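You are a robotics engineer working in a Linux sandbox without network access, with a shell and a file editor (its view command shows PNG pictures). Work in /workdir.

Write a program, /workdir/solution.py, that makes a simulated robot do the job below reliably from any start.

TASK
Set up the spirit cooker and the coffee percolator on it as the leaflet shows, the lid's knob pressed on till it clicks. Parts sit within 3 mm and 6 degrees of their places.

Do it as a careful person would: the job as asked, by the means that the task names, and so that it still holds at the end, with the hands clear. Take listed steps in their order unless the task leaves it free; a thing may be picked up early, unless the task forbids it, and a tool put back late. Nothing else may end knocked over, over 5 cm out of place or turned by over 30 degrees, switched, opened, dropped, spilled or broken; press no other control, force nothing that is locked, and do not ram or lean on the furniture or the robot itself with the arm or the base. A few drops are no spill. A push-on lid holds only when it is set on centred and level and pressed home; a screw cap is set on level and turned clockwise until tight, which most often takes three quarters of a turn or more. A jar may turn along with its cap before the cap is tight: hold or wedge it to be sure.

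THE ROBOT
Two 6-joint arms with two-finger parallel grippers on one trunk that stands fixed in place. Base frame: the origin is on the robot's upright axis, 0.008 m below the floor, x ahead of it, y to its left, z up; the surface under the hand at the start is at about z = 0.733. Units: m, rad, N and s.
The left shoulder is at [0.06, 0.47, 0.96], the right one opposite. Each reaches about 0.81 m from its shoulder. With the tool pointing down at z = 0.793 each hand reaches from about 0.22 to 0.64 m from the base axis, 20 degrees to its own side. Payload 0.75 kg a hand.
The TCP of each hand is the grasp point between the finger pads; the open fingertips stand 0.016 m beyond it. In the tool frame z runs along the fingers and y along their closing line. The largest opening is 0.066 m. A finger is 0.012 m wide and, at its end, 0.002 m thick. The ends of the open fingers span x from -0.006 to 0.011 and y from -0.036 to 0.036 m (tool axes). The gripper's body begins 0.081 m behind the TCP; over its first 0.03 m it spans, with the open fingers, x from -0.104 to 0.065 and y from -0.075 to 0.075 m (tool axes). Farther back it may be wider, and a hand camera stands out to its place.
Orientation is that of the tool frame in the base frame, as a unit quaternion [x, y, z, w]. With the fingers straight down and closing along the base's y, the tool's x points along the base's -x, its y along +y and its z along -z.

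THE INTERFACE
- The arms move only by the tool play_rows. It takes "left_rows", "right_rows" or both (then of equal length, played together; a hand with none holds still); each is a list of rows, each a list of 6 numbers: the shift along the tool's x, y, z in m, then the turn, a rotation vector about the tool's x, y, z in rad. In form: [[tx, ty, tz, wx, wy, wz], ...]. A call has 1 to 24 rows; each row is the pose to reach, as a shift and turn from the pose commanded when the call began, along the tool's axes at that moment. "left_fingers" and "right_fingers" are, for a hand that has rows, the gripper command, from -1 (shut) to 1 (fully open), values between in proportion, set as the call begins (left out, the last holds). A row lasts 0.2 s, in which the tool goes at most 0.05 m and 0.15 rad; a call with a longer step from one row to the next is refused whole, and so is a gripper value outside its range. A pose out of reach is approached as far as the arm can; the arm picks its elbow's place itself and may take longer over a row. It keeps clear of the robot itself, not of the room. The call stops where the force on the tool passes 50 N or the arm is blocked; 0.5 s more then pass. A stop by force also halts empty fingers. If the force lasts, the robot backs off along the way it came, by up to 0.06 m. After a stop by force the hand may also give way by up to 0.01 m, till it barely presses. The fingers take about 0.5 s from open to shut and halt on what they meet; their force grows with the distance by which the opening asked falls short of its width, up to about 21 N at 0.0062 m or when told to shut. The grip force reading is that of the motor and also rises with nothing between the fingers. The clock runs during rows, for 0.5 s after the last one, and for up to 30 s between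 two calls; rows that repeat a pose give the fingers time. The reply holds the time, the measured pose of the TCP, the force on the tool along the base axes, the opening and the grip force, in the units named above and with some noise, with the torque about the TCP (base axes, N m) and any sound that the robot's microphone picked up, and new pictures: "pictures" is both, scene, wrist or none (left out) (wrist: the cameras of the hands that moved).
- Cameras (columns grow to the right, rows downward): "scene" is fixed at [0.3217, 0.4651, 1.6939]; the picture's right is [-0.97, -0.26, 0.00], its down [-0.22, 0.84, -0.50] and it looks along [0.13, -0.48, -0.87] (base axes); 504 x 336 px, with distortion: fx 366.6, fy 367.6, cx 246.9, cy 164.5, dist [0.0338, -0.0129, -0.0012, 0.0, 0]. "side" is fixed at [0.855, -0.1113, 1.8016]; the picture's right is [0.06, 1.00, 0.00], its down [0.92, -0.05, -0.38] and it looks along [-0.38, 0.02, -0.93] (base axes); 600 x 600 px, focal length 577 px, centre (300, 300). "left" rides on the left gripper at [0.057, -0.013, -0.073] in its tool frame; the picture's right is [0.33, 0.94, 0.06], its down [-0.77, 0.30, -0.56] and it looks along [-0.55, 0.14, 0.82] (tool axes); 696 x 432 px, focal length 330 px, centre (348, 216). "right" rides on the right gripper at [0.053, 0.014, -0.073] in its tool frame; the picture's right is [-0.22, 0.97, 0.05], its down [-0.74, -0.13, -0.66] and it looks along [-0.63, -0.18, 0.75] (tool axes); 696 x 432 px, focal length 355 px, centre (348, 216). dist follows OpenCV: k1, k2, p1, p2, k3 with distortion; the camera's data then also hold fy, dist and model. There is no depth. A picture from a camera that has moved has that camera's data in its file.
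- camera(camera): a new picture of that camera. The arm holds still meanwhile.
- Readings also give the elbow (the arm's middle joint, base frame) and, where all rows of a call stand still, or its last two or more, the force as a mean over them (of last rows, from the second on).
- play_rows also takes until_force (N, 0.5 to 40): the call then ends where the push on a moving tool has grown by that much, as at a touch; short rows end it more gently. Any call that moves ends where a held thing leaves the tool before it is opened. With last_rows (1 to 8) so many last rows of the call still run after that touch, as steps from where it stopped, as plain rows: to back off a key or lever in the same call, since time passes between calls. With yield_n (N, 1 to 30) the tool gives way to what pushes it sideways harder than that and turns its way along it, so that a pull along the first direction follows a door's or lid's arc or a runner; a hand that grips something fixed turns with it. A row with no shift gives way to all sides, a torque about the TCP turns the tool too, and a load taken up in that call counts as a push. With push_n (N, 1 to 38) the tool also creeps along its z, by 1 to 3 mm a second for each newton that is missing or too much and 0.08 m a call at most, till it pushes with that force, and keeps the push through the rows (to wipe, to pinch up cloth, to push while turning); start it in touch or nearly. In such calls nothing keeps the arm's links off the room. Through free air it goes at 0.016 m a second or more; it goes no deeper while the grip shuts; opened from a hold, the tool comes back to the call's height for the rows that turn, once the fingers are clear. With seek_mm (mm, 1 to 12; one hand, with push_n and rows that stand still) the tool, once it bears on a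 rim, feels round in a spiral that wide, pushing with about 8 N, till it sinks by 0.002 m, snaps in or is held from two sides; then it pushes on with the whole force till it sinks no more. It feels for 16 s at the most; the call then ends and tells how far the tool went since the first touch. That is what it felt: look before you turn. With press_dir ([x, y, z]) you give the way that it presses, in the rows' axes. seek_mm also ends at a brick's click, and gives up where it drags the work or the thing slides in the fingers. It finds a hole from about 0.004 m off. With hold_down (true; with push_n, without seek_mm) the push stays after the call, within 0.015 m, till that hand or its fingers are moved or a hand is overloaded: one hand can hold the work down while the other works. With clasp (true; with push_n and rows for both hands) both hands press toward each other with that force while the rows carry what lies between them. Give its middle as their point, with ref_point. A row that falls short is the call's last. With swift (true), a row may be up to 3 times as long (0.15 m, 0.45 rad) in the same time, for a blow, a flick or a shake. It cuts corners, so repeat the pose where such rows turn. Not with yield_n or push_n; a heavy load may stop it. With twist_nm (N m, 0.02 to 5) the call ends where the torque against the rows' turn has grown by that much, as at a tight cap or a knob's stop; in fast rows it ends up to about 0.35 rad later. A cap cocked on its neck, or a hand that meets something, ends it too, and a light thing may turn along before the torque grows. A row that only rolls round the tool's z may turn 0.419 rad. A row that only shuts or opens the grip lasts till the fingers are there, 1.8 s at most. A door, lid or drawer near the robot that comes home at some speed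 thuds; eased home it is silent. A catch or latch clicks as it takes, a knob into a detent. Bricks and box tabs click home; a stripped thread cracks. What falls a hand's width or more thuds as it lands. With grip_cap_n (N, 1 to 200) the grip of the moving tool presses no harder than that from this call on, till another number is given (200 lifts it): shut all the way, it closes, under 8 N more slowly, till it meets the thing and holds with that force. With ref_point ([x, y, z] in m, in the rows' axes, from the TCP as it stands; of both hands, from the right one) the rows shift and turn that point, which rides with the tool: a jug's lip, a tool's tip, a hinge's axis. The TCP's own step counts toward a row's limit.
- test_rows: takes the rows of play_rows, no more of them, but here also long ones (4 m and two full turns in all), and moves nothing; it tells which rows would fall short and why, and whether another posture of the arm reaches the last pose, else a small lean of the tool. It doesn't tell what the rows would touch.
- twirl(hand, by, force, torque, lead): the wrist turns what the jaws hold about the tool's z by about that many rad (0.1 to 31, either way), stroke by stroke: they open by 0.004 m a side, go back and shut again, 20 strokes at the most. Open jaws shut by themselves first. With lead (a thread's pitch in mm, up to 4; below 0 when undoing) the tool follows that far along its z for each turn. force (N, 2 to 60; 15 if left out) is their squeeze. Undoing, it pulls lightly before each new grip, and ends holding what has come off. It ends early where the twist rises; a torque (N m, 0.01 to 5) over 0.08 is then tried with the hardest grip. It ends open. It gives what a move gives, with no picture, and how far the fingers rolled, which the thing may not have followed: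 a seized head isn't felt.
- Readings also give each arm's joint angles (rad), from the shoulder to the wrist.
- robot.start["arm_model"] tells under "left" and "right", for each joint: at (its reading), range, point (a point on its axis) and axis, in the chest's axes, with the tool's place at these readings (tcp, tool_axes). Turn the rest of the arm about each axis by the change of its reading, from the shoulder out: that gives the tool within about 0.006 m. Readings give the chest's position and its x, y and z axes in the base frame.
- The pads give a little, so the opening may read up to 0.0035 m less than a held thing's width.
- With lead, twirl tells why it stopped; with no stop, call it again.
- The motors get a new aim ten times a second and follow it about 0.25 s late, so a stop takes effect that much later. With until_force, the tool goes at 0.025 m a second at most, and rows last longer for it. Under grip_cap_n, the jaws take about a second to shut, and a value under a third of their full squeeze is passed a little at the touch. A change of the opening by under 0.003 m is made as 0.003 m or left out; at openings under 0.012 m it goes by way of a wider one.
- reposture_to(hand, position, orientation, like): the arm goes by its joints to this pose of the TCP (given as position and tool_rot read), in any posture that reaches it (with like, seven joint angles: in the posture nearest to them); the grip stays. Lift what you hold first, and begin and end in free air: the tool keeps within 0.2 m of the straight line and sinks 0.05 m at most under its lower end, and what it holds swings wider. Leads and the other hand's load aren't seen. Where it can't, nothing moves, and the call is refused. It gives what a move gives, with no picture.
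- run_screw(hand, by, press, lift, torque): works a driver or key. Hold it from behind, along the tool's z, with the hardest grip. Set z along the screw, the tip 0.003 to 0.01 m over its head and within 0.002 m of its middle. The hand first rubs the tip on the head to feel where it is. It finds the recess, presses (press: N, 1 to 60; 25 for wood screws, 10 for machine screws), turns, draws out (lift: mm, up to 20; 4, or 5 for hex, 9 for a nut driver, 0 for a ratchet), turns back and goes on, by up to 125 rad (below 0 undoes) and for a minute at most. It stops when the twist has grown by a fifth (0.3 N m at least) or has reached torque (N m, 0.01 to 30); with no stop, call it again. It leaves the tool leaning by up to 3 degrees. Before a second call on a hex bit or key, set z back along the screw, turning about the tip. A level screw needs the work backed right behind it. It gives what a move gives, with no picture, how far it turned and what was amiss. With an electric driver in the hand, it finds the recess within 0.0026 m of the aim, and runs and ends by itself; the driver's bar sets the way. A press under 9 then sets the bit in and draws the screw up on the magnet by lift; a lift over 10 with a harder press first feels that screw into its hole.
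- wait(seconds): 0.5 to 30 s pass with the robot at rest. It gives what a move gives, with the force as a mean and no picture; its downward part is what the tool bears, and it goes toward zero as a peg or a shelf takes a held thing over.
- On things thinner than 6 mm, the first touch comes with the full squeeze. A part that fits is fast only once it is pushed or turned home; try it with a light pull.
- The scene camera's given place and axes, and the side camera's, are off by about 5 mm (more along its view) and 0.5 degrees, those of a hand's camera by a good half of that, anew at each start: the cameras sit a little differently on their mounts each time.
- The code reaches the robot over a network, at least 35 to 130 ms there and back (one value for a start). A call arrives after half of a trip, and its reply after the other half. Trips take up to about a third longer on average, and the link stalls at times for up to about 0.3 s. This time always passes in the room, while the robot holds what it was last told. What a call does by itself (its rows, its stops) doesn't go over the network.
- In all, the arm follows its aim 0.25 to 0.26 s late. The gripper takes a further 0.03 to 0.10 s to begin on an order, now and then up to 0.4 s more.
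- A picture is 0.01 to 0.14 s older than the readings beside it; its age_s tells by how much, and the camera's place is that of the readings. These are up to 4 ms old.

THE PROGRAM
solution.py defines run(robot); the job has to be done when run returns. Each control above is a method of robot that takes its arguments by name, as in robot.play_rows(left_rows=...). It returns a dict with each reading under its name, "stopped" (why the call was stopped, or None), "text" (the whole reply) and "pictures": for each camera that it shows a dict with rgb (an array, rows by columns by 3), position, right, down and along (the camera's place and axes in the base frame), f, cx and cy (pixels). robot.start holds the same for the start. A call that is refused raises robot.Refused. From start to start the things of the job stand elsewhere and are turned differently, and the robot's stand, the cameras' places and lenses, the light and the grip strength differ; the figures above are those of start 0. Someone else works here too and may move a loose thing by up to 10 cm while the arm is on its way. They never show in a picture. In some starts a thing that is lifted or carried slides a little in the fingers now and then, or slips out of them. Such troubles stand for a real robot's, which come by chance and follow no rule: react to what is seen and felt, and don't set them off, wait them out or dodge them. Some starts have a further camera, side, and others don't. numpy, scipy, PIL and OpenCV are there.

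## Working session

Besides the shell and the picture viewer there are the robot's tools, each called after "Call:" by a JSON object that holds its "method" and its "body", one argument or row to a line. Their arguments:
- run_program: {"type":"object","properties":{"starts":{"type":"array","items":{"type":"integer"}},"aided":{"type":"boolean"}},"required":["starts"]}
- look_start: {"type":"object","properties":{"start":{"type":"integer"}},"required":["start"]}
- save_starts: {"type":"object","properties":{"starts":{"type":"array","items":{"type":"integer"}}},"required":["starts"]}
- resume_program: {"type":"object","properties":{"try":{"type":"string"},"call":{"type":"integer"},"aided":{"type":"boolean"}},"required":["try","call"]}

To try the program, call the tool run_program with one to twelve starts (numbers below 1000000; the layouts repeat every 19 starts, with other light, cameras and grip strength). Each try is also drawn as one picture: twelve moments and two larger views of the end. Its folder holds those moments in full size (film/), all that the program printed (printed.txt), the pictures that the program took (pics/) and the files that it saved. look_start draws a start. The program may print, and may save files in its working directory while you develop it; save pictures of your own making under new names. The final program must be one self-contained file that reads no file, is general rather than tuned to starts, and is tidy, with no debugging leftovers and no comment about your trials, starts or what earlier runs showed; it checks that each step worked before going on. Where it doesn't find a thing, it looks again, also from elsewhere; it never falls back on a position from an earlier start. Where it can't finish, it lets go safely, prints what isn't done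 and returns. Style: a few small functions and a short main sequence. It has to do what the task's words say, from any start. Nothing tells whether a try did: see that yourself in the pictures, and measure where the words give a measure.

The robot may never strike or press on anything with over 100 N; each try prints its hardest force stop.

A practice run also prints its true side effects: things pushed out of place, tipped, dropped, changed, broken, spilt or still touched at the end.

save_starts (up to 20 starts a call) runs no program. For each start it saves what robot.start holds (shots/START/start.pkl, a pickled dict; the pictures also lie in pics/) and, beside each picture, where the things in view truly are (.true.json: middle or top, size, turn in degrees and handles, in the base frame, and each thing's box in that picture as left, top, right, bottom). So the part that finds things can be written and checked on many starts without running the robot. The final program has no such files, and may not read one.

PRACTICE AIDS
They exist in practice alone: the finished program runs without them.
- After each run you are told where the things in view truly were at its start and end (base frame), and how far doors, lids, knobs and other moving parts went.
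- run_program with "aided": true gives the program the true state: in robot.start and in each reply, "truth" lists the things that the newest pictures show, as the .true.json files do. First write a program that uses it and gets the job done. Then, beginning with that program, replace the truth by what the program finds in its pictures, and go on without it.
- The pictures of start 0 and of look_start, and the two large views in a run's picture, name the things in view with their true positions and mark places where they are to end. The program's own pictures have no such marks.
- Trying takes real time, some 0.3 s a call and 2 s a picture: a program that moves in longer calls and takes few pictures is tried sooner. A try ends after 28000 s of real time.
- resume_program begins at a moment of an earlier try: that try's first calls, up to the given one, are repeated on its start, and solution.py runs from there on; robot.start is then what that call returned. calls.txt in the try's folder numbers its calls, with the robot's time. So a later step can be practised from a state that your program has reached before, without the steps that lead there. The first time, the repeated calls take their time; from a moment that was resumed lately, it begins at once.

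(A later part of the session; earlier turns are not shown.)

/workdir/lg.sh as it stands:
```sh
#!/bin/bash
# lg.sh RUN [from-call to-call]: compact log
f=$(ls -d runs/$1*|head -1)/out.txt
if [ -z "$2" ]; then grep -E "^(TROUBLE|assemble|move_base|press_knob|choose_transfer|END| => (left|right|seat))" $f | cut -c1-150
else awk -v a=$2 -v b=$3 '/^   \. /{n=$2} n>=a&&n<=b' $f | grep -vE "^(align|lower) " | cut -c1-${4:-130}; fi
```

```bash
cd /workdir && cat src/70_*
```

```text
# ---------------------------------------------------------------- seeing

GOOD, SURE = .42, .55       # least score of a fit where a part is expected, and elsewhere
FILL = {'steel': .65, 'brass': .35, 'orange': .25, 'blue': .5, 'black': .55}     # usual share of the colour


class Scene:
    def __init__(self, robot):
        self.belief = Belief()
        self.table = Frame(self.belief, None, shift(z=.728), [0, 0, .012, 0, 0, 0])
        self.arms = [Arm(robot, self.belief, side) for side in ('left', 'right')]
        self.parts = [Part(self.belief, self.table, kind) for kind in LEAFLET]
        self.rack, self.border, self.station = [], None, None

    def note_table(self):
        """The table reaches at least as far as the parts lie; the rests stand on a rack."""
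        self.parts[2:5] = rests = sorted(self.parts[2:5], key=lambda part: -abs(part.pose[1, 3]))
        x, y = np.array([apply(part.pose, [.005, 0, 0])[:2] for part in rests]).T
        ends = max(y.max() - .115, y.mean() - .07), min(y.min() + .115, y.mean() + .07)
        self.rack = [(x.mean(), along, .036) for along in np.linspace(*ends, 6)]
        self.border = ConvexHull([apply(part.pose @ spin, [part.kind.radius, 0, 0])[:2]
                                  for part in self.parts for spin in spins(12)]).equations

    def part(self, kind):
        return next(part for part in self.parts if part.kind is kind)

    def other(self, arm):
        return self.arms[arm is self.arms[0]]

    def take(self, arm, part, grip):
        """The shut fingers have centred the part and turned it flat against them."""
        part.attach(arm.tool)
        pads = adjoint(inv(part.local) @ shift(*PAD))
        part.loosen(pads @ np.diag(np.array([.6, 3, .6, 50, 25, 50]) * MM) ** 2 @ pads.T)
        error = to_vector(shift(*-PAD) @ inv(grip) @ inv(part.local) @ shift(*PAD))
        rate = inv(pads) @ np.eye(len(self.belief.cov))[part.index]
        self.belief.update(rate[[1, 3, 5]], error[[1, 3, 5]], np.diag([.3 * MM, .02, .015]) ** 2)
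        part.loosen(pads @ np.diag(np.array([.5, .1, .5, 1 + 800 * abs(grip[:2, 3] @ grip[:2, 1]), 25, 5]) * MM) ** 2 @ pads.T)
        arm.load, part.seated, arm.clicked, self.other(arm).clicked = part, False, False, False

    def leave(self, arm, bearer):
        """The part is let go on its bearer; both may have shifted a little."""
        part, arm.load = arm.load, None
        part.attach(bearer)
        part.loosen(np.diag(np.array([1.2, 1.2, 1.5, 30, 30, 30]) * MM) ** 2)
        if bearer is self.table:
            part.local = shift(*part.local[:2, 3]) @ turn(Z, heading(part.local))
            part.forget([.005, .005, .0003, .002, .002, .05])
        else:
            self.part(BASE).loosen(np.diag(np.array([1, 1, 0, 0, 0, 15]) * MM) ** 2)

    def look(self, arm):
        """Takes a picture, corrects the belief by it and returns the parts that it shows."""
        return Sight(self, arm).study()


class Sight:
    """One picture of the scene."""

    def __init__(self, scene, arm):
        self.scene, self.belief, self.arm, self.picture = scene, scene.belief, arm, arm.picture()

    def study(self):
        if self.arm.width > .06:
            self.check_fingers()
        parts = sorted(self.scene.parts, key=lambda part: -part.kind.radius)
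        seen = [part for part in parts if part.found and self.track(part)]
        missing = dict.fromkeys(part.kind for part in parts if not part.found)
        finds = sorted((find for kind in missing for find in self.search(kind)), key=lambda find: -find[0])
        seen += [part for find in finds if (part := self.adopt(*find))]
        if (pot := self.scene.part(POT)) in seen and not pot.heading_clear():
            self.vote(pot)
        return seen

    def outline(self, kind, but=None, only=None):
        """Function that gives a kind's edges at a pose, less those that something hides."""
        back, grow = inv(self.arm.camera.pose), np.diag([self.belief.scale] * 3 + [1])
        hands = [(inv(back @ pose), solids) for arm in self.scene.arms for pose, solids in arm.bodies()]
        others = [(back @ part.pose @ grow, part) for part in self.scene.parts if part.found and but and part is not but]

        def visible(pose, alone=False):
            pose = pose @ grow
            edges = np.vstack([solid.edges(inv(pose)[:3, 3]) for solid in only or kind.solids])
            points = apply(pose, edges[:, :3])
            rays = unit(points)
            points -= .7 * MM * rays
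            shown = np.flatnonzero(self.picture.inside(self.picture.project(points)) | alone)
            near = [(inv(where), part.kind.solids) for where, part in others
                    if norm(np.cross(rays[::5], where[:3, 3]), axis=1).min() < np.hypot(part.kind.radius, part.kind.height)]
            for into, solids in (hands + near) * (not alone) + [(inv(pose), kind.solids)]:
                for solid in solids:
                    shown = shown[~solid.hides(into[:3, 3], apply(into, points[shown]))]
            return edges[shown] * self.belief.scale
        return visible

    def check_fingers(self):
        """The open fingers show where the camera sits on the hand."""
        edges = FINGER_EDGES + [0, self.arm.width / 2, 0, 0, 0, 0]
        edges = np.r_[edges, edges * [1, -1, 1, 1, -1, 1]]
        pose, rate = self.belief.between(self.arm.tool, self.arm.camera)
        edges, rate[6] = edges[self.picture.inside(self.picture.project(apply(pose, edges[:, :3])))], 0
        noise = np.diag(np.array([.2, .2, .3, 3, 3, 3, 1]) * MM) ** 2
        fit = self.picture.fit(lambda _: edges, pose, rate @ self.belief.cov @ rate.T + noise, 3)
        if fit.score > .5:
            self.belief.update(rate, fit.measured, fit.noise + noise)

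    def track(self, part):
        """Measures a part where it is expected. One that should show there and does not is lost."""
        pose, rate = self.belief.between(part, self.arm.camera)
        noise = np.diag(np.r_[1, 1, 2, [1 / part.kind.radius] * 4] * .15 * MM) ** 2
        spread = rate @ self.belief.cov @ rate.T + noise
        slack = np.diag(np.array([2, 2, .3, 5, 5, 30, 0]) * MM) ** 2
        fit = self.picture.fit(self.outline(part.kind, part), pose, spread + slack, 3)
        shown = fit.length * pose[2, 3] / self.picture.focal / (2 * np.pi * part.kind.radius)
        mistakable = part.kind is REST and spread[1, 1] > (6 * MM) ** 2
        if shown < .5 or fit.score < GOOD or mistakable:
            part.found = shown < .8 or part.parent is not self.scene.table
            return False
        if fit.measured @ inv(spread + fit.noise) @ fit.measured > 22:
            part.loosen(slack[:6, :6])
        self.belief.update(rate, fit.measured, fit.noise + noise)
        ray = unit((part.pose - self.arm.camera.pose)[:3, 3])
        if norm(ray - part.ray) > .3 and fit.score > SURE:
            part.ray, part.confirmed = ray, part.found
        part.score = fit.score
        return True

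    def vote(self, pot):
        """Handle and spout are small beside the pot's body, so they alone vote on its heading."""
        outline, turns = self.outline(POT, pot, POT.solids[1:]), spins(len(pot.votes))
        pot.local = pot.local @ turn(Z, -heading(pot.local))
        for i, pose in enumerate(inv(self.arm.camera.pose) @ pot.pose @ turns):
            if len(edges := outline(pose)):
                pixels, normals, _, length = self.picture.sample(pose, edges)
                pot.votes[i] += (self.picture.match(pixels, normals, 1.8)[1].mean() - .35) * length * pose[2, 3] / self.picture.focal
        pot.local = pot.local @ turns[pot.votes.argmax()]
        pot.forget([.005, .005, .0003, .002, .002, .03])
        self.track(pot)

    def search(self, kind):
        """Scores and poses of what looks like this kind, anywhere on the table."""
        picture, outline, mask = self.picture, self.outline(kind), self.picture.coloured(kind.colour)
        table = inv(self.arm.camera.pose) @ self.scene.table.pose
        spread = np.diag(np.array([18, 18, 6, 20, 20, 200, 5]) * MM) ** 2
        rough = []
        for x, y in np.mgrid[.2:.86:.05, -.8:.61:.05].reshape(2, -1).T:
            pose = table @ shift(x, y, RACK * (kind is REST))
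            middle = apply(pose, [0, 0, kind.height / 2])
            pixel, zoom = picture.project(middle), picture.focal / middle[2]
            if picture.inside(pixel) and norm(middle) < .6:
                low, high = (np.int32(pixel + side * zoom * (.025 + kind.radius / 2)).clip(0) for side in (-1, 1))
                if mask[low[1]:high[1], low[0]:high[0]].sum() > (.5 * zoom * kind.radius) ** 2:
                    rough += [self.rate(kind, outline, mask, pose @ spin, spread, 1)
                              for spin in spins(12 if kind is REST else 1)]
        spread[:2, :2] /= 50
        finds = []
        for score, _, pose in sorted(rough, key=lambda find: -find[0])[:15]:
            if score > .3 and (kind is REST or all(norm((pose - other)[:3, 3]) > .01 for *_, other in finds)):
                finds.append(max((self.rate(kind, outline, mask, pose @ spin, spread, 3) for spin in kind.headings),
                                 key=lambda find: find[0]))
        return [find for find in finds if find[0] > SURE]

    def rate(self, kind, outline, mask, pose, spread, rounds):
        """Fits a kind near a pose; the score also asks for its colour and for a telling view."""
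        fit = self.picture.fit(outline, pose, spread, rounds)
        pose = pose @ to_pose(fit.error)
        if fit.score < .3 or not len(edges := outline(pose)):
            return 0., kind, pose
        area = np.zeros(mask.shape, np.uint8)
        cv2.fillConvexPoly(area, cv2.convexHull(np.int32(self.picture.project(apply(pose, edges[:, :3])) + .5)), 1)
        factors = [mask[area > 0].mean() / FILL[kind.colour], len(edges) / len(outline(pose, alone=True)) / .85]
        if kind is REST:        # seen edge on, it is like a joint between planks
            factors.append(abs(unit(pose[:3, 3]) @ pose[:3, 1]) / .2)
        if kind is STEM:        # unlike the basket, it has no dark bore at its top
            column, row = np.int32(self.picture.project(apply(pose, [0, 0, kind.height])) + .5).clip(0, self.picture.size - 1)
            factors.append(self.picture.rgb[row, column].sum() / self.picture.rgb[area > 0].sum(1).mean() / .7)
        return fit.score * np.minimum(factors, 1).prod(), kind, pose

    def adopt(self, score, kind, pose):
        """Puts a missing part where something like it was found, unless a likelier part is there."""
        part = next((part for part in self.scene.parts if part.kind is kind and not part.found), None)
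        world = self.arm.camera.pose @ pose
        rivals = [other for other in self.scene.parts if other.found
                  and norm((other.pose - world)[:2, 3]) < .85 * max(kind.radius, other.kind.radius)]
        if not part or any(other.kind is kind or other.parent is not self.scene.table or other.score > score
                           for other in rivals):
            return None
        for other in rivals:
            other.found = False
        part.parent, part.seated, part.confirmed, part.votes[:] = self.scene.table, False, False, 0
        part.ray = unit((world - self.arm.camera.pose)[:3, 3])
        part.local = shift(*world[:2, 3], RACK * self.belief.scale * (kind is REST)) @ turn(Z, heading(world))
        part.forget([.04, .04, .0003, .002, .002, .2 if kind.symmetry else 1e-4])
        expected, rate = self.belief.between(part, self.arm.camera)
        self.belief.update(rate[:3], to_vector(inv(expected) @ pose)[:3], np.eye(3) * .002 ** 2
                           + np.outer(*[inv(pose)[:3, 3]] * 2) * .03 ** 2)
        part.found = self.track(part)
        return part if part.found else None
```

```bash
cd /workdir && cat src/80_*
```

```text
# ---------------------------------------------------------------- planning

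LEANS = turn(Y, -np.arange(-.6, 1.01, .1)) @ DOWN


def hand_discs(opening):
    """The underside of the hand as level discs: x, y, z in the tool frame, and radius."""
    levels = [(16, -1, 9, 0, 2), (2, -6, 12, 1, 8), (-12, -11, 15, 3, 14), (-27, -16, 18, 4, 20),
              (-42, -21, 22, 6, 27), (-58, -21, 28, 6, 28)]
    fingers = [(x, side * (y + opening / MM / 2), z, 1) for z, x0, x1, y0, y1 in levels
               for x in (x0, (x0 + x1) / 2, x1) for y in (y0, y1) for side in (-1, 1)]
    palm = [(x, y, -81, 19) for x in (-20, 15, 48) for y in (-58, -29, 0, 29, 58)]
    bracket = [(x, y, -81, 19) for x in (-87, -55) for y in (-15, 15)]
    return np.array(fingers + palm + bracket + [(45, 0, -140, 40), (-80, 0, -130, 30)]) * MM


def obstacles(scene, but):
    """Upright rings: x, y, z of the top, inner and outer radius."""
    size = scene.belief.scale * MM
    return [(*apply(part.pose, ring[:3]), *ring[3:]) for part in scene.parts if part.score and part is not but
            for ring in np.array(part.kind.bulk) * size]


def arm_balls(arm, angles):
    """Centres of balls of about 5 cm radius that hold forearm and hand."""
    elbow, wrist = (arm.forward(angles, joints)[..., None, :3, 3] for joints in (3, 4))
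    hand = np.array([(0, 0, -.02, 1), (.02, -.035, -.1, 1), (.02, .035, -.1, 1), (-.065, 0, -.11, 1)])
    return np.concatenate([wrist + (elbow - wrist) * np.linspace(0, 1, 5)[:, None],
                           (hand @ np.swapaxes(arm.forward(angles), -1, -2))[..., :3]], -2)


def clearance(scene, arm, poses, angles, discs, but=None):
    """For each tool pose, the least gap to parts and table."""
    balls, rings = arm_balls(arm, angles), obstacles(scene, but)
    points = np.concatenate([discs[:, :3] @ poses[:, :3, :3].swapaxes(1, 2) + poses[:, None, :3, 3],
                             balls[:, :5] - [0, 0, .04]], 1)
    radii = np.r_[discs[:, 3], [.04] * 5]
    gap = (points[..., 2] - scene.table.pose[2, 3] + .01 * (radii < .002)).min(1)
    for x, y, top, inner, outer in rings:
        apart = np.hypot(points[..., 0] - x, points[..., 1] - y)
        gap = np.minimum(gap, np.maximum(np.maximum(apart - outer, inner - apart) - radii, points[..., 2] - top).min(1))
    return gap


def elbow_room(scene, arm, angles):
    """For each posture, the gap to the other arm."""
    other = scene.other(arm)
    return norm(arm_balls(arm, angles)[:, :, None] - arm_balls(other, other.angles), axis=-1).min((1, 2)) - .125


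def tightness(gap):
    return np.where(gap > -.002, 4 * np.exp(-gap / .008), np.inf)


def effort(scene, arm, poses, opening, lift, but=None):
    """How awkward each tool pose is to come down to from so far above; infinite if it cannot be done."""
    shape, poses = poses.shape[:-2], poses.reshape(-1, 4, 4)
    _, first, copies = np.unique((poses.reshape(-1, 16) @ np.sqrt(np.arange(2, 18) * np.pi + 1)).round(8), True, True)
    poses, cost = poses[first], 0.
    for height in lift, 0:
        angles = arm.inverse(shift(z=height) @ poses)
        margin = np.minimum(angles - LIMITS[0], LIMITS[1] - angles) - [0, .04, .22, .1, .08, .15]
        strain = (1 - margin / [.3, .1, .4, .5, .3, .4]).clip(0) ** 2
        cost = cost + np.where((margin > 0).all(1), strain.sum(1), np.inf)
    cost += np.where((poses @ [0, 0, -.081, 1])[:, 0] > .265, 2 * tilt(poses @ DOWN) ** 2, np.inf)
    cost += .1 * angles[:, 3] ** 2 + .03 * angles[:, 5] ** 2
    able = np.isfinite(cost)
    cost[able] += tightness(clearance(scene, arm, poses[able], angles[able], hand_discs(opening), but))
    return cost[copies].reshape(shape)


def grips(kind, scale):
    """Tool poses, in the part's frame, that hold it."""
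    x, y, z = np.multiply(kind.grip, scale * MM)
    around = spins(1 if kind is REST else 24)
    if kind is POT:         # clear of handle and spout
        around = around[abs(around[:, 0, 0]) > .7]
    holds = shift(x, y, z + 8 * MM) @ spins(2 if x or y else 1)[:, None] @ LEANS @ shift(*-PAD)
    return (around[:, None, None] @ holds).reshape(-1, 4, 4)


def seats(scene, part):
    """Poses in which the part would sit right on its bearer."""
    kind, x, z = part.kind.seat
    size, bearer = scene.belief.scale * MM, scene.part(kind)
    poses = bearer.pose @ spins(3 if part.kind.symmetry else 24) @ shift(x * size, 0, z * size)
    if part.kind is POT:    # handle square to one of the rests
        poses = poses @ turn(Z, -np.pi / 2)
    taken = [other.pose for other in scene.parts if other.kind is part.kind and other.seated and other is not part]
    return np.array([pose for pose in poses if all(norm((pose - other)[:2, 3]) > .02 for other in taken)])


def transfer_costs(scene, part, goals):
    """Grips, and the effort by arm, grip and goal of bringing the part there."""
    kind, holds = part.kind, grips(part.kind, scene.belief.scale)
    return holds, np.array([effort(scene, arm, part.pose @ holds, kind.opening * MM, .05, part)[:, None]
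                            + effort(scene, arm, goals @ holds[:, None], kind.opening * MM, kind.depth * MM + .025, part)
                            for arm in scene.arms])


def choose_transfer(scene, part, goals, extra):
    holds, costs = transfer_costs(scene, part, goals)
    if not np.isfinite(costs).any():
        raise Trouble(f'no hand can carry the {part.kind.name} to its place')
    arm, hold, _ = np.unravel_index((costs + extra).argmin(), costs.shape)
    return scene.arms[arm], holds[hold]


def footprint(part):
    """Discs that cover the part from above: x, y, radius."""
    return [(*apply(part.pose, ring[:3])[:2], ring[4]) for ring in np.array(part.kind.bulk) * part.belief.scale * MM]


def gaps_to(spots, discs):
    discs = np.array(discs)
    return (norm(spots[..., None, :] - discs[:, :2], axis=-1) - discs[:, 2]).min(-1)


def crowding(gap):
    return 14 * np.exp(-gap / .015)


def table_spots(scene, radius):
    """Points where a thing of this radius stands safely on the table, clear of the rack."""
    spots = np.mgrid[.2:.7:.01, -.7:.5:.01].reshape(2, -1).T
    inside = (spots @ scene.border[:, :2].T + scene.border[:, 2]).max(1) < -.6 * radius
    return spots[inside & (gaps_to(spots, scene.rack) > radius + .004)]


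def best_spots(spots, cost, count):
    """Numbers of the cheapest spots that lie some way apart."""
    for _ in range(count):
        yield (best := cost.argmin())
        cost = np.where(norm(spots - spots[best], axis=1) < .035, np.inf, cost)


def side_spots(scene, part):
    """Free poses on the table near a part, and their costs."""
    radius = .075 if part.kind is POT else part.kind.radius
    spots = table_spots(scene, radius)
    discs = [disc for other in scene.parts if other is not part for disc in footprint(other)]
    cost = crowding(gaps_to(spots, discs + [(*scene.station, BASE.radius + .02)]) - radius - .01)
    cost += 8 * norm(spots - part.pose[:2, 3], axis=1)
    best, turns = list(best_spots(spots, cost, 4)), spins(24)
    return scene.table.pose @ np.concatenate([shift(*spot) @ turns for spot in spots[best]]), cost[best].repeat(len(turns))


def filling_cost(scene, rests, sockets):
    """Least effort of putting the rests into each row of sockets."""
    costs = [transfer_costs(scene, rest, sockets.reshape(-1, 4, 4))[1].min((0, 1)).clip(0, 50).reshape(sockets.shape[:2])
             for rest in rests]
    return np.min([sum(cost[:, i] for cost, i in zip(costs, order)) for order in permutations(range(len(rests)))], 0)


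def destinations(scene, part):
    """Poses in which a part may end, and what each costs the rests that are still to come."""
    rests = [rest for rest in scene.parts if rest.kind is REST and not rest.seated and rest is not part]
    if part.kind is BASE:
        poses = scene.table.pose @ shift(*scene.station) @ spins(24)
        sockets = poses[:, None] @ spins(3) @ shift(REST.seat[1] * MM, 0, REST.seat[2] * MM)
        return poses, filling_cost(scene, rests, sockets)
    poses = seats(scene, part)
    if part.kind is REST:
        return poses, filling_cost(scene, rests, np.array([np.delete(poses, i, 0) for i in range(len(poses))]))
    return poses, 0.


def in_the_way(scene):
    return [part for part in scene.parts if part.kind not in (BASE, REST) and part.parent is scene.table
            and gaps_to(scene.station, footprint(part)) < BASE.radius + .016]


def rehearse(scene, station):
    """Effort of the whole job with the base at this station."""
    scene.station, saved = station, [(part, part.local) for part in scene.parts]
    steps = [(part, side_spots) for part in in_the_way(scene)]
    total = sum(3 + 100 * part.kind.radius for part, _ in steps)
    for part, places in steps + [(part, destinations) for part in scene.parts]:
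        goals, extra = places(scene, part)
        cost = transfer_costs(scene, part, goals)[1].min((0, 1)).clip(0, 100)
        best = (cost + extra).argmin()
        total += cost[best] + .1 * cost[best] ** 2
        part.local, part.seated = inv(scene.table.pose) @ goals[best], True
    for part, local in saved:
        part.local, part.seated = local, False
    return total


def choose_station(scene):
    """Where both hands can best work on the base."""
    spots = table_spots(scene, BASE.radius)
    cost = sum(crowding(gaps_to(spots, footprint(part)) - BASE.radius).clip(0, 3 + 100 * part.kind.radius)
               for part in scene.parts if part.kind not in (BASE, REST))
    for arm in scene.arms:
        fetches_rests = arm.sign * scene.part(REST).pose[1, 3] > 0
        cost += (2000 if fetches_rests else 500) * (norm(spots - arm.shoulder[:2], axis=1) - .55).clip(0) ** 2
    return min(spots[list(best_spots(spots, cost, 8))], key=lambda spot: rehearse(scene, spot))


def travel(scene, arm, pose, opening=None):
    """Up, across and down to the pose, as high as it takes to pass over everything."""
    discs, load = hand_discs(max(arm.width, opening or 0)), arm.load
    if load:
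        discs = np.r_[discs, [(*apply(load.local, [x, y, 0]), outer) for x, y, *_, outer in np.array(load.kind.bulk) * MM]]
    ends = arm.forward(np.array([arm.angles, arm.solve(pose)]))
    best = None
    for height in np.arange(ends[:, 2, 3].min(), max(1.15, ends[:, 2, 3].min() + .01), .02):
        up, down = (arm.inverse(np.linspace(end, shift(z=max(0, height - end[2, 3])) @ end, 4)).clip(*LIMITS) for end in ends)
        across = np.linspace(up[-1], down[-1], 40)
        gap = np.min([clearance(scene, arm, arm.forward(across), across, discs, load), elbow_room(scene, arm, across)])
        if best is None or gap > best[0] + .002:
            best = gap, up, down
        if gap > .035:
            break
    gap, up, down = best
    if gap < -.005:
        raise Trouble(f'the {arm.side} arm has no free way')
    for path in up[1:], down[-1:], down[-2::-1]:
        if abs(path[-1] - arm.angles).max() > .03:
            arm.follow(path, opening)


def park(scene, arm):
    if arm.sign * arm.tool.pose[1, 3] < .38 or arm.tool.pose[2, 3] < .98:
        travel(scene, arm, shift(.35, .45 * arm.sign, 1.02) @ DOWN, None if arm.load else OPEN)


def view(scene, arm, target, distance, dislike):
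    """Looks at a point from where dislike(direction of sight) and effort are least; returns what is seen."""
    poses = np.tile((spins(24)[:, None] @ LEANS).reshape(-1, 4, 4), (3, 1, 1))
    farther = np.repeat([0, .05, .1], len(poses) // 3)
    cameras = poses @ arm.mount
    sight = cameras[:, :3, :3] @ unit([0, -.2, 1])      # beside the fingers
    poses[:, :3, 3] = target - (distance + farther)[:, None] * sight - cameras[:, :3, 3]
    cost = effort(scene, arm, shift(z=-.02) @ poses, OPEN, .02) + dislike(sight) + 15 * farther
    cost += tightness(elbow_room(scene, arm, arm.inverse(poses)) - .01)
    if not np.isfinite(cost.min()):
        return []
    travel(scene, arm, poses[cost.argmin()], OPEN)
    return scene.look(arm)
```

```bash
cd /workdir && cat src/90_*; cat dev.py
```

```text
# ---------------------------------------------------------------- skills

SURVEY = [(.42, .12), (.42, -.16), (.42, -.45), (.36, .3), (.58, .22), (.6, -.5), (.6, -.2), (.3, -.3),
          (.3, .05), (.55, .02), (.45, -.62), (.5, .45), (.3, -.08), (.7, -.35)]
PROBES = np.array([(0, 0), (0, 0), (1, 0), (-1, 0), (0, 1), (0, -1)]) * 1.2 * MM


def survey(scene):
    """Looks over the table, first where a lost part was last, until every part is seen from two sides."""
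    spots = [tuple(part.pose[:2, 3]) for part in scene.parts if part.score and not part.found] + SURVEY * 2
    for count in range(40):
        doubtful = [part for part in scene.parts if part.found and not (part.confirmed and part.heading_clear())]
        missing = [part.kind.name for part in scene.parts if not part.found]
        if not doubtful and not missing:
            return
        side = np.array([np.cos(2.4 * count), np.sin(2.4 * count), 0])
        if doubtful and (count % 3 or not missing) and (count > 2 or scene.rack):
            part = doubtful[count % len(doubtful)]
            (x, y), distance = part.pose[:2, 3], .2 + 2 * part.kind.radius
            def dislike(ray): return 8 * (ray[:, 2] + .8) ** 2 - 8 * norm(ray - part.ray, axis=1).clip(0, .6) + ray @ side
        else:
            (x, y), distance = spots[0], .38
            spots = spots[1:] + spots[:1]
            def dislike(ray): return 12 * ray[:, 2] + ray @ side * min(5, count / 3)
        arm = min(scene.arms, key=lambda arm: (bool(arm.load), -arm.sign * y))
        park(scene, scene.other(arm))
        view(scene, arm, apply(scene.table.pose, [x, y, .02]), distance, dislike)
    raise Trouble(f"cannot make out: {', '.join(missing + [part.kind.name for part in doubtful])}")


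def align(arm, goal, point, tolerance):
    """Corrects the tool until a point of it is right over where it is at the goal."""
    for _ in range(8):
        error = apply(goal, point) - apply(arm.tool.pose, point)
        if norm(error[:2]) < tolerance and abs(error[2]) < 3 * MM and norm(to_vector(inv(goal) @ arm.tool.pose)[3:]) < .025:
            return
        arm.steer(shift(z=np.clip(-error[2], -2 * MM, 2 * MM)) @ goal, point)


def lower(arm, goal, point):
    """Straight down to the goal in short steps; returns how far above it the tool is held up."""
    def gap():
        return (apply(arm.tool.pose, point) - apply(goal, point))[2]

    asked, lowest, force, arm.strain = 0, gap(), arm.force[2], np.zeros(6)
    while gap() > MM:
        if asked > 10 * MM or arm.force[2] - force > 14:
            arm.relax()
            break
        step = min(gap(), np.clip(gap() / 4, 3.5 * MM, 6 * MM))
        arm.steer(shift(z=gap() - step) @ goal, point)
        asked += step
        if gap() < lowest - 1.2 * MM:
            asked, lowest, arm.strain = 0, gap(), np.zeros(6)
    return gap()


def sight(scene, arm, part):
    """Looks at a part; it has to be there, and about where it was."""
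    before = part.pose
    if part not in scene.look(arm) or norm(to_vector(inv(before) @ part.pose) * [1, 1, 1, 0, 0, .1]) > .025:
        raise Trouble(f'the {part.kind.name} is not where it was')


def pick(scene, arm, part, grip):
    kind = part.kind
    over = shift(z=kind.height - kind.grip[2] * MM + .01)
    park(scene, scene.other(arm))
    if kind is REST:
        view(scene, arm, apply(part.pose, [0, 0, .025]), .17, lambda ray: -5 * abs(ray @ part.pose[:3, 1]).clip(0, .6))
    travel(scene, arm, shift(z=.045) @ over @ part.pose @ grip, OPEN)
    sight(scene, arm, part)
    arm.follow([arm.solve(shift(z=z) @ over @ part.pose @ grip) for z in (.04, .025, .01)], kind.opening * MM)
    sight(scene, arm, part)
    align(arm, over @ part.pose @ grip, PAD, 1.5 * MM)
    if lower(arm, part.pose @ grip, PAD) > 4 * MM:
        raise Trouble(f'the fingers do not get down to the {kind.name}')
    align(arm, part.pose @ grip, PAD, 1.2 * MM)
    arm.set_fingers(0)
    if not arm.holds(kind):
        raise Trouble(f'the {kind.name} is not between the fingers')
    depth = 0 if part.parent is scene.table else kind.depth * MM
    scene.take(arm, part, grip)
    arm.rise(.03 + depth, .008)


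def let_go(scene, arm, bearer):
    part = arm.load
    scene.leave(arm, bearer)
    arm.set_fingers(part.kind.opening * MM)
    arm.rise(.045, .007)


def nearest(poses, pose):
    return poses[norm(poses - pose, axis=(1, 2)).argmin()]


def place(scene, arm, part, bearer, goals, extra):
    """Lowers the held part onto the handiest of the goals on its bearer; the other hand's camera watches."""
    kind, other, loose = part.kind, scene.other(arm), bearer is scene.table
    depth = 0 if loose else kind.depth * MM * scene.belief.scale
    cost = effort(scene, arm, goals @ inv(part.local), kind.opening * MM, depth + .015, part) + extra
    if not np.isfinite(cost.min()):
        raise Trouble(f'the {kind.name} cannot be set down as it is held')
    seat = inv(bearer.pose) @ goals[cost.argmin()]

    def aim(height, x=0, y=0):
        return shift(x, y, height) @ bearer.pose @ seat @ inv(part.local), part.local[:3, 3]

    park(scene, other)
    travel(scene, arm, aim(depth + .035)[0])
    for attempt, probe in enumerate(PROBES):
        scene.look(arm)
        if not loose:
            align(arm, *aim(depth + .012), 2 * MM)
            if attempt:
                scene.look(other)
            else:
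                view(scene, other, part.pose[:3, 3], .24,
                     lambda ray: 6 * (ray[:, 2] + .6) ** 2 - 3 * abs(ray @ part.pose[:3, 1]) * (kind is REST))
            scene.look(arm)
        align(arm, *aim(depth + .005, *probe), 2 * MM if loose else .8 * MM)
        if lower(arm, *aim(-1.5 * MM, *probe)) < 5 * MM:
            return
        arm.rise((aim(depth + .02)[0] - arm.tool.pose)[2, 3], .008)
    raise Trouble(f'the {kind.name} does not go into its seat')


def carry(scene, part, bearer, places):
    """Brings a part to the best of places(scene, part) on its bearer."""
    arm = next((arm for arm in scene.arms if arm.load is part), None)
    if not arm:
        arm, grip = choose_transfer(scene, part, *places(scene, part))
        pick(scene, arm, part, grip)
    place(scene, arm, part, bearer, *places(scene, part))
    let_go(scene, arm, bearer)
    scene.look(arm)
    if bearer is not scene.table:
        scene.look(scene.other(arm))


def move_base(scene, base):
    """Carries the base to where both hands can work on it."""
    if scene.station is None:
        scene.note_table()
        scene.station = choose_station(scene)
    for part in in_the_way(scene):
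        carry(scene, part, scene.table, side_spots)
    carry(scene, base, scene.table, destinations)


def assemble(scene, part):
    """Brings a part to its seat and checks that it sits there."""
    carry(scene, part, scene.part(part.kind.seat[0]), destinations)
    error = to_vector(inv(nearest(seats(scene, part), part.pose)) @ part.pose)
    if part.kind is not KNOB and (norm(error[:3]) > 3.5 * MM or norm(error[3:5]) > .08):
        raise Trouble(f'the {part.kind.name} does not sit right')


def press_knob(scene, knob):
    """Presses on the knob with the shut fingertips, harder and harder, until it clicks."""
    tip = PAD + [0, 0, 7 * MM]
    pushes = shift(z=KNOB.height * scene.belief.scale) @ (spins(24)[:, None] @ LEANS).reshape(-1, 4, 4) @ shift(*-tip)
    costs = np.array([effort(scene, arm, knob.pose @ pushes, 0, .04, knob) for arm in scene.arms]) + 5 * tilt(pushes @ DOWN)
    arm, push = scene.arms[costs.min(1).argmin()], pushes[costs.min(0).argmin()]
    park(scene, scene.other(arm))
    travel(scene, arm, shift(z=.03) @ knob.pose @ push, OPEN)
    sight(scene, arm, knob)
    arm.set_fingers(0)
    align(arm, shift(z=.008) @ knob.pose @ push, tip, MM)
    unloaded, arm.strain, touch = arm.force[2], np.zeros(6), knob.pose @ push
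    for _ in range(70):
        arm.steer(shift(z=(arm.tool.pose - touch)[2, 3] - 3.5 * MM) @ touch, tip)
        if arm.clicked or arm.force[2] - unloaded > 38 or norm(arm.force) > 45:
            break
    arm.relax()
    arm.rise(.04)
    if not arm.clicked:
        raise Trouble('the knob has not clicked')


def free_hands(scene):
    for arm in scene.arms:
        if arm.load and not arm.holds(arm.load.kind):
            arm.load.found = False
            scene.leave(arm, scene.table)
        if not arm.load:
            arm.set_fingers(arm.width + .012)
        if arm.tool.pose[2, 3] < .96:
            arm.rise(.04)


def run(robot):
    scene, troubles = Scene(robot), 0
    while troubles < 4:
        part = next((part for part in scene.parts if not part.seated), None)
        if not part and any(arm.clicked for arm in scene.arms):
            break
        try:
            survey(scene)
            if not part:
                press_knob(scene, scene.part(KNOB))
            else:
                (move_base if part.kind is BASE else assemble)(scene, part)
                part.seated, troubles = True, 0
        except Trouble as trouble:
            print(trouble)
            troubles += 1
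            free_hands(scene)
    for arm in scene.arms:
        park(scene, arm)
# ---- development harness
import pickle as _pk, time as _t, copy as _cp, os as _os, traceback as _tb
np.set_printoptions(suppress=True, linewidth=220)
_F=[None];_S=dict(n=0,looks=0,truth=[],t=0,scene=None,fits=[])
def P_(*a):
    if _F[0] is None:_F[0]=open('out.txt','w');_os.makedirs('L',exist_ok=True)
    print(*a,file=_F[0],flush=True)
def mm_(v,k=1):return (np.asarray(v)*1e3).round(k).tolist()
class Wrap:
    def __init__(s,r):s.r=r;s.start=r.start;s.Refused=r.Refused
    def __deepcopy__(s,m):return None
    def __getattr__(s,n):
        def f(**k):
            o=getattr(s.r,n)(**k);_S['n']+=1
            if o.get('pictures') and 'truth' in o:_S['truth']=o['truth']
            if n!='camera':
                _S['t']=o.get('time_s');h='left' if 'left_rows' in k else 'right'
                ex=[l for l in o['text'].split('\n') if not l.startswith(('left_','right_','time_s','chest','truth','stops so')) and 'allow a turn' not in l]
                if 'time_s' in o:P_('   .',_S['n'],_S['t'],h[0],len(k.get(h+'_rows',[])),mm_(o[h+'_position']),o[h+'_force'],'w',mm_(o[h+'_width']),*ex)
            return o
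        return f
def state_(sc):
    fr=sc.belief.frames
    return dict(cov=sc.belief.cov.copy(),scale=sc.belief.scale,frames=[(f.local.copy(),f.joint.copy(),fr.index(f.parent) if f.parent else None) for f in fr],
      parts=[{k:_cp.copy(v) for k,v in vars(p).items() if isinstance(v,(bool,float,int,np.floating,np.bool_,np.ndarray))} for p in sc.parts],order=[fr.index(p) for p in sc.parts],
      scene={k:_cp.deepcopy(v) for k,v in vars(sc).items() if k not in('belief','table','arms','parts')},
      arms=[({k:_cp.copy(v) for k,v in vars(a).items() if isinstance(v,(float,int,str,np.ndarray))},sc.parts.index(a.load) if a.load else None) for a in sc.arms])
def restore_(sc,st):
    fr=sc.belief.frames;sc.belief.cov=st['cov'].copy();sc.belief.scale=st['scale'];vars(sc).update(st['scene'])
    for f,(l,j,p) in zip(fr,st['frames']):f.local,f.joint,f.parent=l,j,None if p is None else fr[p]
    if 'order' in st:sc.parts=[fr[i] for i in st['order']]
    for p,d in zip(sc.parts,st['parts']):vars(p).update(d)
    for a,(d,l) in zip(sc.arms,st['arms']):vars(a).update(d);a.load=None if l is None else sc.parts[l]
def true_(p,T):
    c=apply(p.pose,np.array([5.9e-3*(p.kind is POT),0,p.kind.height/2])*p.belief.scale)
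    t=min((t for t in T if t['name'].split()[-1]==p.kind.name.split()[-1]),key=lambda t:norm(c-t['centre']),default=None)
    return '' if t is None else ' d%s tilt %.0f/%s'%(mm_(c-t['centre'],0),np.degrees(tilt(p.pose)),t['tilt'])
def overlay_(v,seen,z=1):
    im=cv2.resize(v.picture.rgb.astype(np.uint8),None,fx=z,fy=z,interpolation=cv2.INTER_CUBIC)
    for p in v.scene.parts:
        if p.score:
            M=inv(v.arm.camera.pose)@p.pose;u=np.int32((v.picture.project(apply(M,v.outline(p.kind,p)(M)[:,:3]))+.5)*z)
            im[u[:,1],u[:,0]]=(0,255,0) if p in seen else (255,0,255) if p.found else (255,0,0)
    return np.ascontiguousarray(im[::-1,::-1])
_study,_track,_fit,_loosen=Sight.study,Sight.track,Picture.fit,Frame.loosen
def fit_(s,*a,**k):
    _S['fit']=_fit(s,*a,**k);return _S['fit']
def loosen_(s,*a,**k):
    _S['loose']=True;return _loosen(s,*a,**k)
def track_(s,p,*a,**k):
    _S['loose']=False;_S['fit']=None;b=inv(s.arm.camera.pose)@p.pose;r=_track(s,p,*a,**k);f=_S['fit']
    if f and f.length:_S['fits'].append((p,r,f.score,f.length,_S['loose'],to_vector(inv(b)@inv(s.arm.camera.pose)@p.pose)))
    return r
def report_(s,T):
    out=[]
    for p,r,sc,ln,lo,d in _S['fits']:
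        if r or not p.found or p.parent is not s.scene.table:
            out.append('      %s%d %s %.2f/%d%s'%(p.kind.name.split()[-1],s.scene.parts.index(p),'ok' if r else '--' if p.found else 'LOST',sc,ln,' MOVED' if lo else '')+((' step%s'%mm_(d[:3])+' %.1fdeg'%np.degrees(norm(d[3:]))) if r else '')+true_(p,T))
    return '\n'.join(out)
def study_(s,*a,**k):
    t0=_t.time();st=state_(s.scene);_S['fits']=[];seen=_study(s,*a,**k);n=_S['looks'];_S['looks']+=1
    P_('  look',n,s.arm.side,'call',_S['n'],'%.1fs'%(_t.time()-t0),'scale %.4f table %.4f'%(s.belief.scale,s.scene.table.pose[2,3]),'missing',[p.kind.name for p in s.scene.parts if not p.found]);P_(report_(s,_S['truth']))
    cv2.imwrite('L/%03d.jpg'%n,overlay_(s,seen)[...,::-1],[1,92])
    _pk.dump(dict(state=st,side=s.arm.side,rgb=cv2.imencode('.png',s.picture.rgb.astype(np.uint8))[1],f=s.picture.focal,truth=_S['truth']),open('L/%03d.pkl'%n,'wb'))
    return seen
Sight.track,Picture.fit,Frame.loosen=track_,fit_,loosen_
def _trace(name):
    f=globals()[name]
    def g(*a,**k):
        lab=' '.join(x.kind.name if isinstance(x,Part) else x.side for x in a if isinstance(x,(Part,Arm)));t0=_t.time()
        if name in('assemble','move_base','press_knob'):_pk.dump(state_(a[0]),open('L/at%d.pkl'%_S['n'],'wb'))
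        P_(name,lab,'call',_S['n'])
        try:r=f(*a,**k)
        except Trouble as e:P_('TROUBLE in',name,e);raise
        if name in('align','lower'):
            pt=a[2]
            P_(' =>',name,mm_(apply(a[0].tool.pose,pt)-apply(a[1],pt)),'rot',mm_(to_vector(inv(a[1])@a[0].tool.pose)[3:],0))
        if name=='choose_transfer':P_(' =>',r[0].side,'lean %.2f'%tilt(r[1]@DOWN),'%.1fs'%(_t.time()-t0))
        if name=='assemble':P_(' => seat error',mm_(to_vector(inv(nearest(seats(*a),a[1].pose))@a[1].pose)))
        return r
    globals()[name]=g
for _n in 'survey align lower pick place let_go move_base assemble view choose_transfer stations press_knob'.split():
    if _n in globals():_trace(_n)
_run=run
def run(robot):
    Sight.study=study_;t0=_t.time();P_('start')
    w=Wrap(robot)
    if 'RESUME_' in globals():
        import base64,zlib
        st,w.start,_S['n']=_pk.loads(zlib.decompress(base64.b64decode(RESUME_)));init=Scene.__init__
        def init_(s,r):
            init(s,r);restore_(s,st);o=r.wait(seconds=.5)
            for a in s.arms:a.read(o)
            for p,d in zip(s.parts,st['parts']):
                if 'votes' not in d:p.confirmed=True;p.votes[0]=1
        Scene.__init__=init_
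    try:_run(w)
    except Exception:P_(_tb.format_exc());raise
    finally:P_('END real %.0fs cpu %.0fs'%(_t.time()-t0,_t.process_time()))
```

```bash
cd /workdir && ls runs | tail -12; grep -n "assemble pot " runs/014_start*/out.txt | grep -v rest | head -20; ./lg.sh 014_start0 | tail -30
```

```text
008_start0
009_start1
010_start1
011_start1
012_start1
013_start1
014_start0
014_start2
014_start3
014_start4
014_start5
014_start6
runs/014_start0/out.txt:842:assemble pot call 364
runs/014_start0/out.txt:950:assemble pot call 428
runs/014_start0/out.txt:1057:assemble pot call 473
runs/014_start0/out.txt:1204:assemble pot call 538
runs/014_start3/out.txt:716:assemble pot call 306
runs/014_start3/out.txt:814:assemble pot call 365
runs/014_start4/out.txt:699:assemble pot call 328
runs/014_start5/out.txt:1398:assemble pot call 580
runs/014_start6/out.txt:869:assemble pot call 398
assemble pot rest call 249
choose_transfer pot rest call 249
 => left lean 0.00 0.0s
 => seat error [1.0, 2.1, -0.7, 57.1, -14.8, 12.6]
assemble wind shield call 288
choose_transfer wind shield call 288
 => left lean 0.00 0.1s
TROUBLE in place the left arm was stopped: stopped in row 6 (left hand): the held thing left the tool; the commanded pose is now the measured one
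TROUBLE in assemble the left arm was stopped: stopped in row 6 (left hand): the held thing left the tool; the commanded pose is now the measured one
assemble wind shield call 312
choose_transfer wind shield call 312
 => left lean 0.00 0.1s
 => seat error [1.0, 0.0, 0.0, 0.8, 1.8, 14.5]
assemble pot call 364
choose_transfer pot call 364
 => right lean 0.20 0.1s
TROUBLE in assemble the pot does not sit right
assemble pot call 428
choose_transfer pot call 428
 => left lean 0.20 0.1s
TROUBLE in assemble the pot does not sit right
assemble pot call 473
choose_transfer pot call 473
 => left lean 0.20 0.1s
TROUBLE in assemble the pot does not sit right
assemble pot call 538
choose_transfer pot call 538
 => left lean 0.20 0.1s
TROUBLE in assemble the pot does not sit right
END real 873s cpu 78s
```

```bash
cd /workdir && sed -n 842,950p runs/014_start0/out.txt | cut -c1-135
```

```text
assemble pot call 364
choose_transfer pot call 364
 => right lean 0.20 0.1s
pick right pot call 364
   . 365 481.2 l 3 [374.1, 60.1, 879.5] [0.4, 0.0, -3.8] w 65.9
   . 366 485.4 l 18 [354.4, 444.5, 1025.4] [6.4, -0.8, 0.4] w 65.9
   . 367 486.6 l 3 [349.1, 449.1, 1022.1] [3.7, -0.1, 0.7] w 65.9
   . 368 487.8 r 3 [470.3, -112.7, 873.6] [-1.6, -1.0, -2.1] w 65.9
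   . 369 491.2 r 14 [525.1, -263.7, 905.3] [8.9, 3.4, -1.0] w 65.9
  look 64 right call 370 0.1s scale 1.0207 table 0.7288 missing []
      pot6 ok 0.71/907 step[1.2, -0.5, 1.0] 0.3deg d[4.0, 0.0, -4.0] tilt 0/0
   . 371 492.8 r 3 [524.2, -269.2, 876.0] [2.9, 0.0, 2.3] w 24.0
  look 65 right call 372 0.1s scale 1.0206 table 0.7289 missing []
      pot6 ok 0.72/952 step[0.6, 0.1, 0.6] 0.1deg d[3.0, 0.0, -4.0] tilt 0/0
align right call 372
   . 373 494.0 r 1 [523.2, -268.8, 860.8] [0.9, 1.1, 2.9] w 24.0
 => align [0.0, -0.4, 1.3] rot [3.0, -5.0, 8.0]
lower right call 373
   . 374 494.8 r 1 [524.0, -268.0, 854.1] [0.4, 0.5, 3.0] w 24.0
   . 375 495.6 r 1 [523.4, -267.6, 846.9] [1.4, -0.2, 2.6] w 24.0
   . 376 496.4 r 1 [522.4, -268.7, 842.8] [2.2, 0.8, 3.0] w 24.0
   . 377 497.2 r 1 [522.8, -270.2, 838.6] [0.3, -0.3, 3.2] w 24.0
   . 378 498.0 r 1 [523.6, -269.5, 835.0] [1.6, 1.3, 2.5] w 24.0
   . 379 498.8 r 1 [522.7, -269.3, 831.0] [2.5, 0.1, 1.8] w 24.0
   . 380 499.6 r 1 [521.9, -269.5, 827.3] [-0.4, -1.2, 1.8] w 24.0
 => lower [-1.8, -0.9, -2.4] rot [-2.0, 9.0, 1.0]
align right call 380
   . 381 500.4 r 1 [521.4, -269.9, 825.9] [-4.6, -2.2, 1.2] w 24.0
   . 382 501.2 r 1 [523.6, -269.7, 826.2] [1.3, 1.2, 0.5] w 24.0
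   . 383 502.0 r 1 [523.5, -269.5, 826.2] [-1.8, -0.1, -2.5] w 24.0
   . 384 502.8 r 1 [523.1, -269.9, 826.0] [-1.8, -1.1, -1.7] w 24.0
   . 385 503.6 r 1 [522.2, -270.0, 825.8] [-1.4, -0.7, -2.0] w 24.0
   . 386 504.4 r 1 [522.1, -269.7, 825.8] [-1.6, -1.0, -2.6] w 24.0
   . 387 505.2 r 1 [522.0, -269.7, 825.9] [-1.8, -1.0, -4.0] w 24.0
   . 388 506.0 r 1 [522.7, -269.4, 827.8] [0.9, -0.7, -1.9] w 24.0
 => align [-0.9, -0.7, -1.9] rot [-2.0, 3.0, -2.0]
   . 389 507.6 r 4 [523.9, -269.0, 827.9] [3.8, 2.0, 0.2] w 2.4
   . 390 509.0 r 4 [519.2, -269.5, 848.0] [-1.2, -0.5, -8.0] w 2.2
place right pot base call 390
   . 391 510.8 r 6 [520.6, -268.7, 968.5] [0.0, -0.3, -8.6] w 2.2
   . 392 513.4 r 10 [387.7, 3.9, 970.2] [-9.4, -10.7, -8.3] w 2.2
   . 393 514.6 r 3 [384.2, 7.9, 958.2] [6.9, 8.0, -0.6] w 2.2
  look 66 right call 394 0.1s scale 1.0207 table 0.7289 missing []
      shield5 -- 0.73/219 d[2.0, 1.0, -3.0] tilt 0/0
      pot6 ok 0.72/1254 MOVED step[-0.1, -3.7, -2.2] 3.9deg d[2.0, -0.0, -2.0] tilt 3/3
align right call 394
   . 395 515.9 r 1 [385.3, 9.2, 935.3] [-1.9, -3.4, -3.5] w 2.2
   . 396 516.7 r 1 [385.5, 9.4, 933.3] [-6.3, -9.1, -6.2] w 2.2
   . 397 517.5 r 1 [386.1, 9.0, 933.1] [3.2, 4.1, -1.2] w 2.2
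 => align [-0.8, 0.4, -0.5] rot [-1.0, -8.0, -5.0]
view left call 397
   . 398 521.5 l 17 [500.3, 151.6, 977.6] [-9.4, 4.8, -2.1] w 65.9
   . 399 522.7 l 3 [501.1, 147.3, 962.6] [6.3, -3.0, 1.2] w 65.9
  look 67 left call 400 0.3s scale 1.0206 table 0.7288 missing []
      base0 ok 0.59/629 step[1.0, 0.8, 0.1] 0.2deg d[2.0, 1.0, -5.0] tilt 0/0
      shield5 ok 0.62/800 step[0.5, -0.4, -0.9] 0.3deg d[2.0, 1.0, -4.0] tilt 0/0
      pot6 ok 0.75/939 MOVED step[-2.7, -1.8, -1.5] 3.5deg d[2.0, 1.0, -4.0] tilt 1/0
      stem7 ok 0.79/227 step[0.8, 0.3, 0.9] 0.1deg d[4.0, 2.0, -4.0] tilt 0/0
      basket8 ok 0.66/193 step[-0.2, 0.1, 0.0] 0.0deg d[4.0, 0.0, -4.0] tilt 0/0
      burner1 ok 0.67/296 step[-0.0, 0.1, -0.1] 0.0deg d[2.0, 2.0, -3.0] tilt 0/0
      rest3 ok 0.65/74 step[-0.1, -0.0, -0.0] 0.0deg d[2.0, 2.0, -4.0] tilt 0/0
      rest4 ok 0.57/91 step[-0.0, 0.0, -0.0] 0.1deg d[2.0, 1.0, -4.0] tilt 2/0
  look 68 right call 401 0.1s scale 1.0208 table 0.7286 missing []
      shield5 -- 0.69/260 d[2.0, 1.0, -4.0] tilt 0/0
      pot6 ok 0.76/1281 step[1.3, 1.2, -0.2] 0.5deg d[2.0, 1.0, -5.0] tilt 1/0
align right call 401
   . 402 524.5 r 1 [385.8, 7.9, 931.5] [-3.5, -2.8, -4.4] w 2.2
   . 403 525.3 r 1 [384.9, 6.7, 928.7] [-2.3, -2.8, -3.5] w 2.2
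   . 404 526.1 r 1 [385.2, 6.6, 928.7] [-1.3, -0.1, -3.0] w 2.2
   . 405 526.9 r 1 [385.6, 4.7, 925.7] [-8.2, -10.9, -6.4] w 2.2
   . 406 527.7 r 1 [385.9, 4.8, 925.5] [-9.3, -11.3, -7.2] w 2.2
   . 407 528.5 r 1 [386.1, 5.1, 924.8] [-7.4, -10.0, -5.5] w 2.2
   . 408 529.3 r 1 [387.1, 6.3, 926.0] [-1.9, -2.6, -3.0] w 2.2
   . 409 530.0 r 1 [387.2, 6.4, 926.0] [-2.7, -5.0, -5.4] w 2.2
 => align [1.2, 0.2, -1.9] rot [3.0, -2.0, -0.0]
lower right call 409
   . 410 530.9 r 1 [386.9, 6.7, 919.7] [-8.6, -11.2, -7.9] w 2.2
   . 411 531.9 r 1 [387.6, 7.8, 916.7] [2.4, 2.2, -1.1] w 2.2
   . 412 532.6 r 1 [387.4, 7.5, 910.6] [3.1, 3.2, -1.6] w 2.2
   . 413 533.6 r 1 [386.8, 6.9, 909.3] [-0.9, -1.9, -0.8] w 2.2
   . 414 534.5 r 1 [386.8, 6.9, 909.3] [0.5, -0.6, -1.9] w 2.2
   . 415 535.2 r 1 [386.7, 7.8, 908.8] [6.4, 8.5, 7.1] w 2.2
   . 416 536.0 r 1 [386.5, 7.6, 908.8] [-4.9, -8.1, 1.3] w 2.2
   . 417 536.8 r 1 [386.6, 7.4, 908.8] [-4.8, -7.2, 0.8] w 2.2
   . 418 537.6 r 1 [386.8, 7.7, 908.9] [1.5, 2.9, 2.6] w 2.2
   . 419 538.4 r 1 [387.0, 8.0, 908.7] [4.6, 6.9, 10.0] w 2.2
   . 420 539.2 r 1 [386.9, 8.1, 908.7] [-0.2, -0.1, 5.2] w 2.2
 => lower [0.4, 2.1, 1.4] rot [-0.0, -5.0, -0.0]
let_go right base call 420
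   . 421 540.8 r 4 [386.9, 8.1, 908.7] [-0.7, 0.7, 0.2] w 24.2
   . 422 543.0 r 7 [385.9, 7.4, 951.6] [-8.6, -11.3, -2.6] w 24.2
  look 69 right call 423 0.1s scale 1.0208 table 0.7286 missing []
      shield5 -- 0.69/265 d[2.0, 1.0, -4.0] tilt 0/0
      pot6 ok 0.82/972 step[-0.4, 0.3, 1.0] 0.4deg d[1.0, 1.0, -3.0] tilt 0/0
  look 70 left call 424 0.2s scale 1.0208 table 0.7287 missing []
      base0 ok 0.62/410 step[0.4, 0.4, 0.2] 0.4deg d[1.0, 1.0, -5.0] tilt 0/0
      shield5 ok 0.65/809 step[0.5, -0.2, -0.5] 0.2deg d[2.0, 1.0, -4.0] tilt 0/0
      pot6 ok 0.72/921 step[-1.7, -0.2, -1.0] 0.9deg d[2.0, 2.0, -4.0] tilt 1/0
      stem7 ok 0.79/226 step[0.0, -0.2, 0.5] 0.0deg d[4.0, 2.0, -4.0] tilt 0/0
      basket8 ok 0.65/186 step[-0.2, -0.0, 0.4] 0.0deg d[4.0, -0.0, -4.0] tilt 0/0
      rest3 -- 0.90/40 d[2.0, 2.0, -4.0] tilt 0/0
      rest4 -- 0.62/36 d[0.0, 0.0, -4.0] tilt 2/0
TROUBLE in assemble the pot does not sit right
   . 425 545.3 l 4 [501.0, 147.3, 962.1] [6.0, -3.0, 2.3] w 65.9
   . 426 546.5 l 3 [499.8, 146.5, 1002.4] [-9.8, 4.0, -2.6] w 65.9
   . 427 548.1 r 4 [386.6, 8.1, 951.6] [-1.1, -1.0, 1.0] w 36.2
   . 428 549.3 r 3 [386.6, 8.1, 995.0] [-5.2, -6.2, -1.4] w 36.2
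survey  call 428
assemble pot call 428
```

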